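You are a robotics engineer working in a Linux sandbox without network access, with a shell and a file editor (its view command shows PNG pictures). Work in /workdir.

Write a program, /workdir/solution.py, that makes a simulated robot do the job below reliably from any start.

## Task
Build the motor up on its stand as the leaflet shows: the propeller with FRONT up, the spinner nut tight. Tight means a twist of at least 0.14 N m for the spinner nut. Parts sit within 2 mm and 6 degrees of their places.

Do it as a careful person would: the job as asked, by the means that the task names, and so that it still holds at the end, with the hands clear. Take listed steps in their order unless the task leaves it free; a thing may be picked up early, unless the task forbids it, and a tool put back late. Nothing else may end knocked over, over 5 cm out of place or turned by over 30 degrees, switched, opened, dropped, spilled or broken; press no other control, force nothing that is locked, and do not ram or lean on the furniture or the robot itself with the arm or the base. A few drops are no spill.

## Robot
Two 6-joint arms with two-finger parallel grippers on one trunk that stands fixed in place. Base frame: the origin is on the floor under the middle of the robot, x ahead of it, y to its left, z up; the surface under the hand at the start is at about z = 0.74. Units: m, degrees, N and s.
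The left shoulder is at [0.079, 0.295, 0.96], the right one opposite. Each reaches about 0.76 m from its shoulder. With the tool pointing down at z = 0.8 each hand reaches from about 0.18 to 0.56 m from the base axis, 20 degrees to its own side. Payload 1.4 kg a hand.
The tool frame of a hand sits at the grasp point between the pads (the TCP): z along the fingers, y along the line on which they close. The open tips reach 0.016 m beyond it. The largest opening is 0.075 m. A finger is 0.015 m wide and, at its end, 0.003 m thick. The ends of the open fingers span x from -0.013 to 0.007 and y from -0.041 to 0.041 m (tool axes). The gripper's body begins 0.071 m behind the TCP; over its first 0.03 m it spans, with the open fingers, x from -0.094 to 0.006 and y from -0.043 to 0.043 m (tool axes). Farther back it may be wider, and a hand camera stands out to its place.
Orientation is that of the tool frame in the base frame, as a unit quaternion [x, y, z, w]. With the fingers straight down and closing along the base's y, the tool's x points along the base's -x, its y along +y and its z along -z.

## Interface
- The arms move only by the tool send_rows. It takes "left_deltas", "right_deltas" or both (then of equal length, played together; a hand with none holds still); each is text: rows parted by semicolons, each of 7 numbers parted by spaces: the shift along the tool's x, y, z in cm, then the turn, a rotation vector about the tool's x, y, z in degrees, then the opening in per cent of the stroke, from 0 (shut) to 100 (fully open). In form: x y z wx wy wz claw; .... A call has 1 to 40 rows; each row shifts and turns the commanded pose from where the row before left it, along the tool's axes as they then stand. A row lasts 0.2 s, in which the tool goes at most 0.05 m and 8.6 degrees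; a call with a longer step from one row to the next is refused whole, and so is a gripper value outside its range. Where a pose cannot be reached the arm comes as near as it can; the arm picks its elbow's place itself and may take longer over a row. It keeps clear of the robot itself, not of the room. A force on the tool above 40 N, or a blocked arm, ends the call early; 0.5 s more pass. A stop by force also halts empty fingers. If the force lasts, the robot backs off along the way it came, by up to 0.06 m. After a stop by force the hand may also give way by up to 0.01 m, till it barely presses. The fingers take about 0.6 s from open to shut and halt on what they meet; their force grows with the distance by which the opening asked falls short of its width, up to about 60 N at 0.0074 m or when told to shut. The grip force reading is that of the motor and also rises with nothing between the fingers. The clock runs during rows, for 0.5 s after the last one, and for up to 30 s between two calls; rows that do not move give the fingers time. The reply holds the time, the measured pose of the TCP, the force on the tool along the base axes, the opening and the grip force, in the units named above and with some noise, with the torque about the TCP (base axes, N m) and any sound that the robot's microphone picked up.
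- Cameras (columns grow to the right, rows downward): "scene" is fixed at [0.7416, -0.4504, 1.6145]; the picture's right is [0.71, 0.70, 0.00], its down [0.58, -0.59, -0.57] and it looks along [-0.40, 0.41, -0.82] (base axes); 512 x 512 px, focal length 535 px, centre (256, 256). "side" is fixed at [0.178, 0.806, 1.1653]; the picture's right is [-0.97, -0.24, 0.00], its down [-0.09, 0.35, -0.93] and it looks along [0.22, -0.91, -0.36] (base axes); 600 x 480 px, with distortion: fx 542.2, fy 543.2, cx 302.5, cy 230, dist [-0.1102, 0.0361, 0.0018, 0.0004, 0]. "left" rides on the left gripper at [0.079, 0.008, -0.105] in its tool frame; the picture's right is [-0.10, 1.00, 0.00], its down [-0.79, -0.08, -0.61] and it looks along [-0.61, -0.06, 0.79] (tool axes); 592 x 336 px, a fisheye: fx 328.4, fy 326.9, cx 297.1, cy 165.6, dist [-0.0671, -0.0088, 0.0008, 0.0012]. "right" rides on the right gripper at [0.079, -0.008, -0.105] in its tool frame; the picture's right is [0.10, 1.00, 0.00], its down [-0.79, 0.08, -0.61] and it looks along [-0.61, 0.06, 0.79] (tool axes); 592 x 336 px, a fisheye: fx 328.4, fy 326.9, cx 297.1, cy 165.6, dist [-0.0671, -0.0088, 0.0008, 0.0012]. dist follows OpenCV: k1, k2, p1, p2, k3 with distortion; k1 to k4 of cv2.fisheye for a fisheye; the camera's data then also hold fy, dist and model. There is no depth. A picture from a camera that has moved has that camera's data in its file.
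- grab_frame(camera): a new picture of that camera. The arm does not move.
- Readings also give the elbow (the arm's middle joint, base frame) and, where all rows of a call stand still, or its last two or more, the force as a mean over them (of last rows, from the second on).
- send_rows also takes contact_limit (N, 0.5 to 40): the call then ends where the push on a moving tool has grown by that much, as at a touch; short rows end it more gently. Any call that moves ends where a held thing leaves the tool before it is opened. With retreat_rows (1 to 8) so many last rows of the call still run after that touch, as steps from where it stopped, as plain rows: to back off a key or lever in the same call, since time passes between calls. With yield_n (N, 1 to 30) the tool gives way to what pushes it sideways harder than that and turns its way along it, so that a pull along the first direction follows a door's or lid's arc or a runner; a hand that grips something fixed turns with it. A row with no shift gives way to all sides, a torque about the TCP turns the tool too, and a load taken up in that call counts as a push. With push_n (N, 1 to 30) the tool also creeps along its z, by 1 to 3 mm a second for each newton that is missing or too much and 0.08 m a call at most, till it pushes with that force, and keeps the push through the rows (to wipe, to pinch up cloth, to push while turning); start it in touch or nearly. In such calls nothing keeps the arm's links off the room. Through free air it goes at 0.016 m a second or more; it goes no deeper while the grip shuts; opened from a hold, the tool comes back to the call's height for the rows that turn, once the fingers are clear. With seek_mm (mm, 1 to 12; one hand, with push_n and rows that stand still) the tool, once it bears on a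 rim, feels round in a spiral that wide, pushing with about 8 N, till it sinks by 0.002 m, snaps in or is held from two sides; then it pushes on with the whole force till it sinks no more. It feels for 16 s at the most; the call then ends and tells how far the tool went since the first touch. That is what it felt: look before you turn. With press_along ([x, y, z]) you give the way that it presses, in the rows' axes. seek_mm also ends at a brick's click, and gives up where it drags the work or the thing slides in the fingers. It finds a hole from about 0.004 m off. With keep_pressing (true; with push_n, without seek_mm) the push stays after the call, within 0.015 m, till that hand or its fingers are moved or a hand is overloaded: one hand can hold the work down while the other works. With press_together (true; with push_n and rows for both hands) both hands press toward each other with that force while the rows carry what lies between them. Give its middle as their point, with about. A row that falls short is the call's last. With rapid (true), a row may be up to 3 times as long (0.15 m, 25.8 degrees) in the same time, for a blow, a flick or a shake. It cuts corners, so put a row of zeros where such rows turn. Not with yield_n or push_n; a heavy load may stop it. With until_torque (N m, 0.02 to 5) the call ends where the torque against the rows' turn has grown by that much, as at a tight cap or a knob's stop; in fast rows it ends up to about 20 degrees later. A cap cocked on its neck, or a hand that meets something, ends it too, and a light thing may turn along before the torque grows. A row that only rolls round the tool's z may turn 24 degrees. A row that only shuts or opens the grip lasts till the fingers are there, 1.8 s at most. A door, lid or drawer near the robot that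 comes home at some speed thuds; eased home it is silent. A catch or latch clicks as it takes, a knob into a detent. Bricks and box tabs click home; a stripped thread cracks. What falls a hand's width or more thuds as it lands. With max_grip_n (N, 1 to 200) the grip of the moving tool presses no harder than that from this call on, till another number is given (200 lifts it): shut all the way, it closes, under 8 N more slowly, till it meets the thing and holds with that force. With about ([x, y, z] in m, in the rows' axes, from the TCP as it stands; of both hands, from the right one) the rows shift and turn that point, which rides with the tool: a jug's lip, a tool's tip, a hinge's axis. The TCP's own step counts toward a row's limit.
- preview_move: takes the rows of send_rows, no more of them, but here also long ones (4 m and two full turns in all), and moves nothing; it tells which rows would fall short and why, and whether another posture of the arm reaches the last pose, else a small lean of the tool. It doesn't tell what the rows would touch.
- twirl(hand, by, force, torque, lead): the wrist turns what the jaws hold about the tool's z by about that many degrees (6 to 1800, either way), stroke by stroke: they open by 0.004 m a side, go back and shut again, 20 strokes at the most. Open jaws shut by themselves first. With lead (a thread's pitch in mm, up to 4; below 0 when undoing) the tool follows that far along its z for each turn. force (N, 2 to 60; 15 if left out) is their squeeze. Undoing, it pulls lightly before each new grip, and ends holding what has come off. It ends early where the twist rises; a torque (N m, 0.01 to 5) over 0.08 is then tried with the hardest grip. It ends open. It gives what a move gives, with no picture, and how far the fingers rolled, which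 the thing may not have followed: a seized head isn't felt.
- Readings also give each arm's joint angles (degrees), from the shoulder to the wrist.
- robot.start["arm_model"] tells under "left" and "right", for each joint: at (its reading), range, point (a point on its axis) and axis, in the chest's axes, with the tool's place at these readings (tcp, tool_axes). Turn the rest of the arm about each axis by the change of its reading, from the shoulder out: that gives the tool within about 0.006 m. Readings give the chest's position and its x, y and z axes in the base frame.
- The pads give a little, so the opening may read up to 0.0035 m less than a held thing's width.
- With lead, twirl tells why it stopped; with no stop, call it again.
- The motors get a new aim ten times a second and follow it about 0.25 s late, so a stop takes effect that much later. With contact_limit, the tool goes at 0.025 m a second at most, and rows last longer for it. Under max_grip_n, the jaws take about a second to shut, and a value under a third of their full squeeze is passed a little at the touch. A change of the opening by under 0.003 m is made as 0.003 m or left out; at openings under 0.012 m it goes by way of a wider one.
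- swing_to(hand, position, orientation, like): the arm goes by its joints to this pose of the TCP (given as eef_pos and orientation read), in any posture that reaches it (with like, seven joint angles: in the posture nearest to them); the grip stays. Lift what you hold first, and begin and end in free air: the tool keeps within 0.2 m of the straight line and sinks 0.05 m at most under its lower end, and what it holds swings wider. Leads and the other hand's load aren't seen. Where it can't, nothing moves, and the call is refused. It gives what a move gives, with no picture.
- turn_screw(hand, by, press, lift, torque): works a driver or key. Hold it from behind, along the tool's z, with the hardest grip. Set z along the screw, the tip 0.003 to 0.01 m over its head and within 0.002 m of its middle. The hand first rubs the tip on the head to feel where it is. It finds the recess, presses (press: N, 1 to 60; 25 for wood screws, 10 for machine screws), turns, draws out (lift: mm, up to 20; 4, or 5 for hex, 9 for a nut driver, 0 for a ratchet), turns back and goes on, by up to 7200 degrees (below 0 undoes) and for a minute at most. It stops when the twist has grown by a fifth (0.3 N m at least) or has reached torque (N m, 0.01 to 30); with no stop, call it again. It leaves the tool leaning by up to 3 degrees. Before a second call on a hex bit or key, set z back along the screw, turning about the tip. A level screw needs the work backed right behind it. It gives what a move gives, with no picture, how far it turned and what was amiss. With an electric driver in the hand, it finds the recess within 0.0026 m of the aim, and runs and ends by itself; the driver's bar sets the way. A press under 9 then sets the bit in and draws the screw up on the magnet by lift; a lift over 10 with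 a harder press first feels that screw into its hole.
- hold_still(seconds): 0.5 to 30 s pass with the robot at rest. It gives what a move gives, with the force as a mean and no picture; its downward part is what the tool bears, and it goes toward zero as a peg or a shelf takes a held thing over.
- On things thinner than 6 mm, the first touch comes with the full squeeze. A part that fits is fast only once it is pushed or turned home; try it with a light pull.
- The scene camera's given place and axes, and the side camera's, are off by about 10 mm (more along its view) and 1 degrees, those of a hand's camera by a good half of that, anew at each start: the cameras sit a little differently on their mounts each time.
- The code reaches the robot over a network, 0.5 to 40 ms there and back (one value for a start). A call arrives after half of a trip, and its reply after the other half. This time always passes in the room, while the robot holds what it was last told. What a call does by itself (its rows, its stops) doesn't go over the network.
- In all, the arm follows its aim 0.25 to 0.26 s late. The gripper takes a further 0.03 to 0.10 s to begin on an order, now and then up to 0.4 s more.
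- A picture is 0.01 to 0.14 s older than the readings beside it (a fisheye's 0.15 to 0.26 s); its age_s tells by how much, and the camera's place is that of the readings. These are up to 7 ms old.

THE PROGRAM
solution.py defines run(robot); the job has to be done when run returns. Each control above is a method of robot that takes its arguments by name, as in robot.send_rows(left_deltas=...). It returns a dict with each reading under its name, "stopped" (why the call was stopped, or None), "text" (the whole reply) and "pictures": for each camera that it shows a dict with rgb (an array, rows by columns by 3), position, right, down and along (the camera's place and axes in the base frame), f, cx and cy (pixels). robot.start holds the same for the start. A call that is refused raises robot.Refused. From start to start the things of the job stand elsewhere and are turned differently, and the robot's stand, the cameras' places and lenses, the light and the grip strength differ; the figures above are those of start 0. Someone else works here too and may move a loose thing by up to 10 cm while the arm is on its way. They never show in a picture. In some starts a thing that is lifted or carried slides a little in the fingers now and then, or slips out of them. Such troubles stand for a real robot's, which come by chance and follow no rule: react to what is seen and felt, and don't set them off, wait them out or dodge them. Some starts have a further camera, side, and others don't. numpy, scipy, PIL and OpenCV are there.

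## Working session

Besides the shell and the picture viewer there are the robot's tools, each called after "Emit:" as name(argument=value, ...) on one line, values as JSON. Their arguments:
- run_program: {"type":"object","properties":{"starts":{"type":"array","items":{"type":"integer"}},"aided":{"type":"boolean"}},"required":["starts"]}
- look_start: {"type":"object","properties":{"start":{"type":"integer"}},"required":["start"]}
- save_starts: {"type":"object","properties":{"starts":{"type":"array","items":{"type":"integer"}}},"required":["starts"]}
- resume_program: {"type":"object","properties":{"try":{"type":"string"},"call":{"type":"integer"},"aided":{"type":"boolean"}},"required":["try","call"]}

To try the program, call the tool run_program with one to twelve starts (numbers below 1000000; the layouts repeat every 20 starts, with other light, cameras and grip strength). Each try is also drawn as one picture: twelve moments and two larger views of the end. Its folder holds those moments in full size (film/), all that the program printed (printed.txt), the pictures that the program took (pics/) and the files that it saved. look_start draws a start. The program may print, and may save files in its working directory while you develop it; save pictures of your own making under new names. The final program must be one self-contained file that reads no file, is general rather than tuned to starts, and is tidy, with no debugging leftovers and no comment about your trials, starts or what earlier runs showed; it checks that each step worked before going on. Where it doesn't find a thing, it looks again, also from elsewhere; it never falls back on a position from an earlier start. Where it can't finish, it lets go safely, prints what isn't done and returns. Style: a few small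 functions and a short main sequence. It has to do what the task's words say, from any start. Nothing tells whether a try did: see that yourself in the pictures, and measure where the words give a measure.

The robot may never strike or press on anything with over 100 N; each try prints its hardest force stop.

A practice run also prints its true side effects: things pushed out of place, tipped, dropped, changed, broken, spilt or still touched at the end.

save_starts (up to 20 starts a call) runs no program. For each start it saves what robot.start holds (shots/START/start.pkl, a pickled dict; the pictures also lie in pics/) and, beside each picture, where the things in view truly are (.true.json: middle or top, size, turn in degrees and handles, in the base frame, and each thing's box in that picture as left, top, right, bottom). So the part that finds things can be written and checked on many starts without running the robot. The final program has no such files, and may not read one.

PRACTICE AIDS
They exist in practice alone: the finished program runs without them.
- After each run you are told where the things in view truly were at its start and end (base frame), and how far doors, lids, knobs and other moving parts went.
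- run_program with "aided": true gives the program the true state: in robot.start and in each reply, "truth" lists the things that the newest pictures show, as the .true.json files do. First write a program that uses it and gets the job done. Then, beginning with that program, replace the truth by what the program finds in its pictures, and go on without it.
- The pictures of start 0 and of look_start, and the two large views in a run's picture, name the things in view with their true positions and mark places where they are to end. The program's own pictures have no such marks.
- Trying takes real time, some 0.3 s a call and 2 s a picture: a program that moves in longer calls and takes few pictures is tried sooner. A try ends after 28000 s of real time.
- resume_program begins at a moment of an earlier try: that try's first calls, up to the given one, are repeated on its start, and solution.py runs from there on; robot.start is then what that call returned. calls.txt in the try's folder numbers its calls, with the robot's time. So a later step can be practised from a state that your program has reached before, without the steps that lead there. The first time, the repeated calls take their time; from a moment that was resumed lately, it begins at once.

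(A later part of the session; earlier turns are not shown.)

View /workdir/view/end33.png

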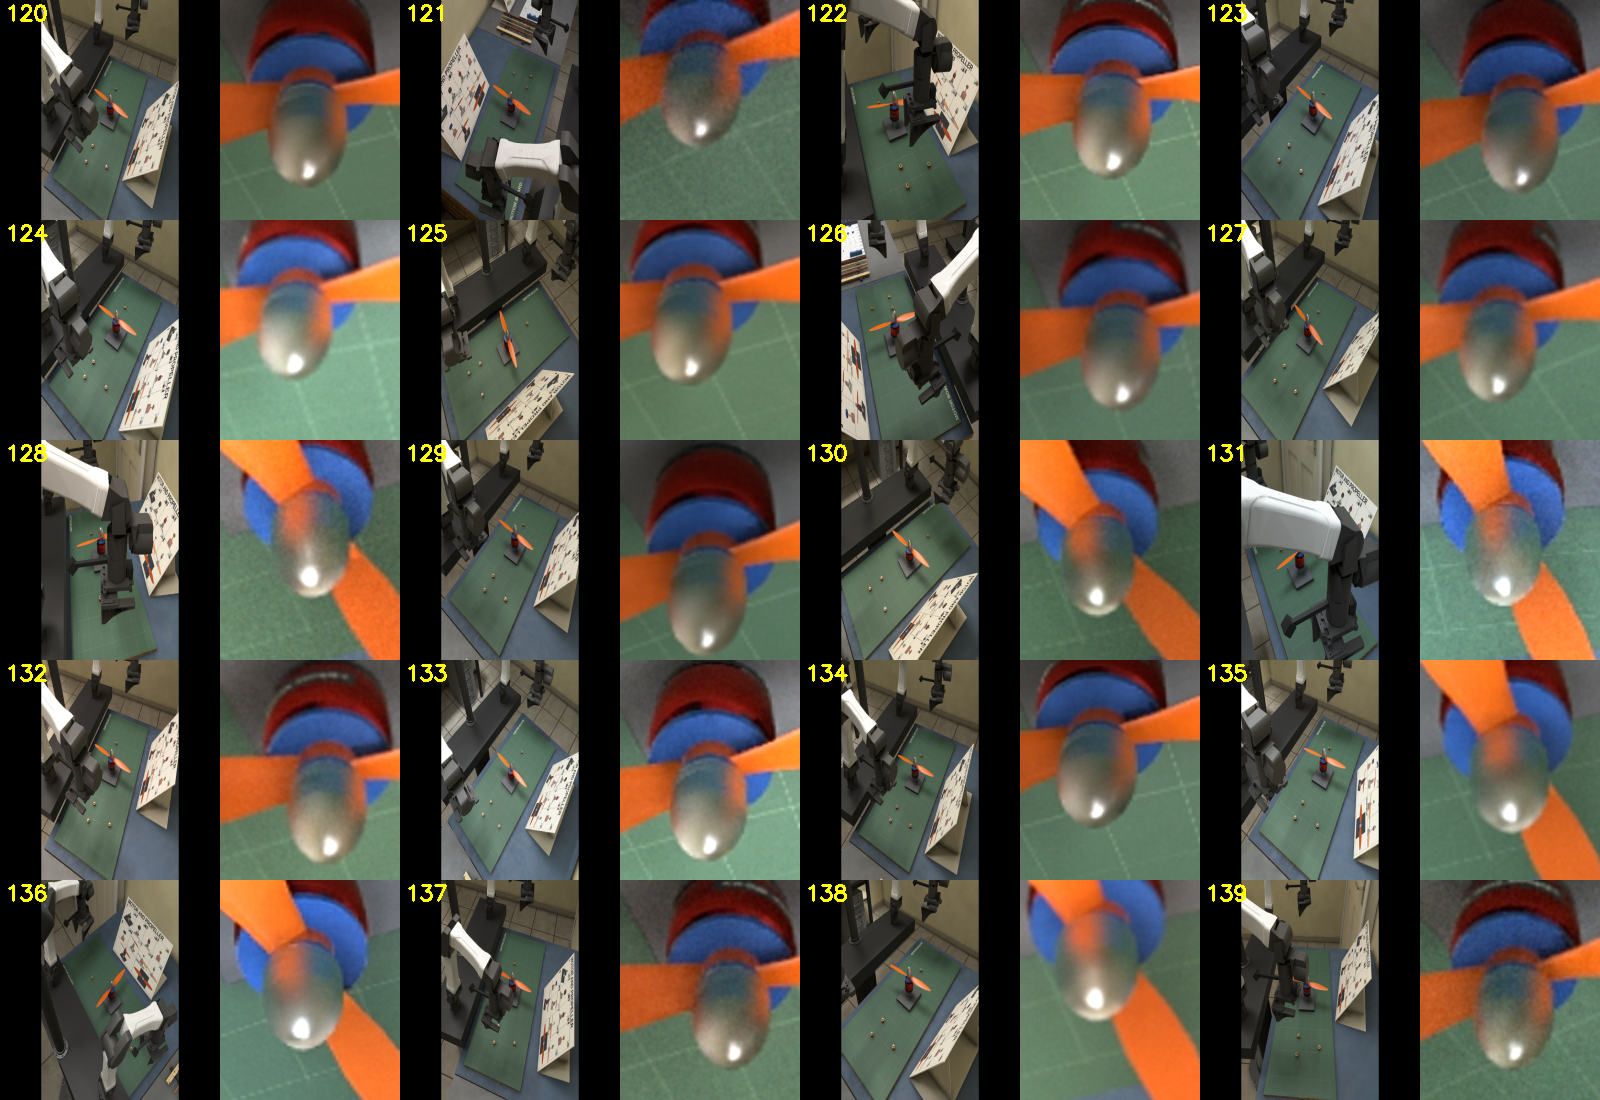

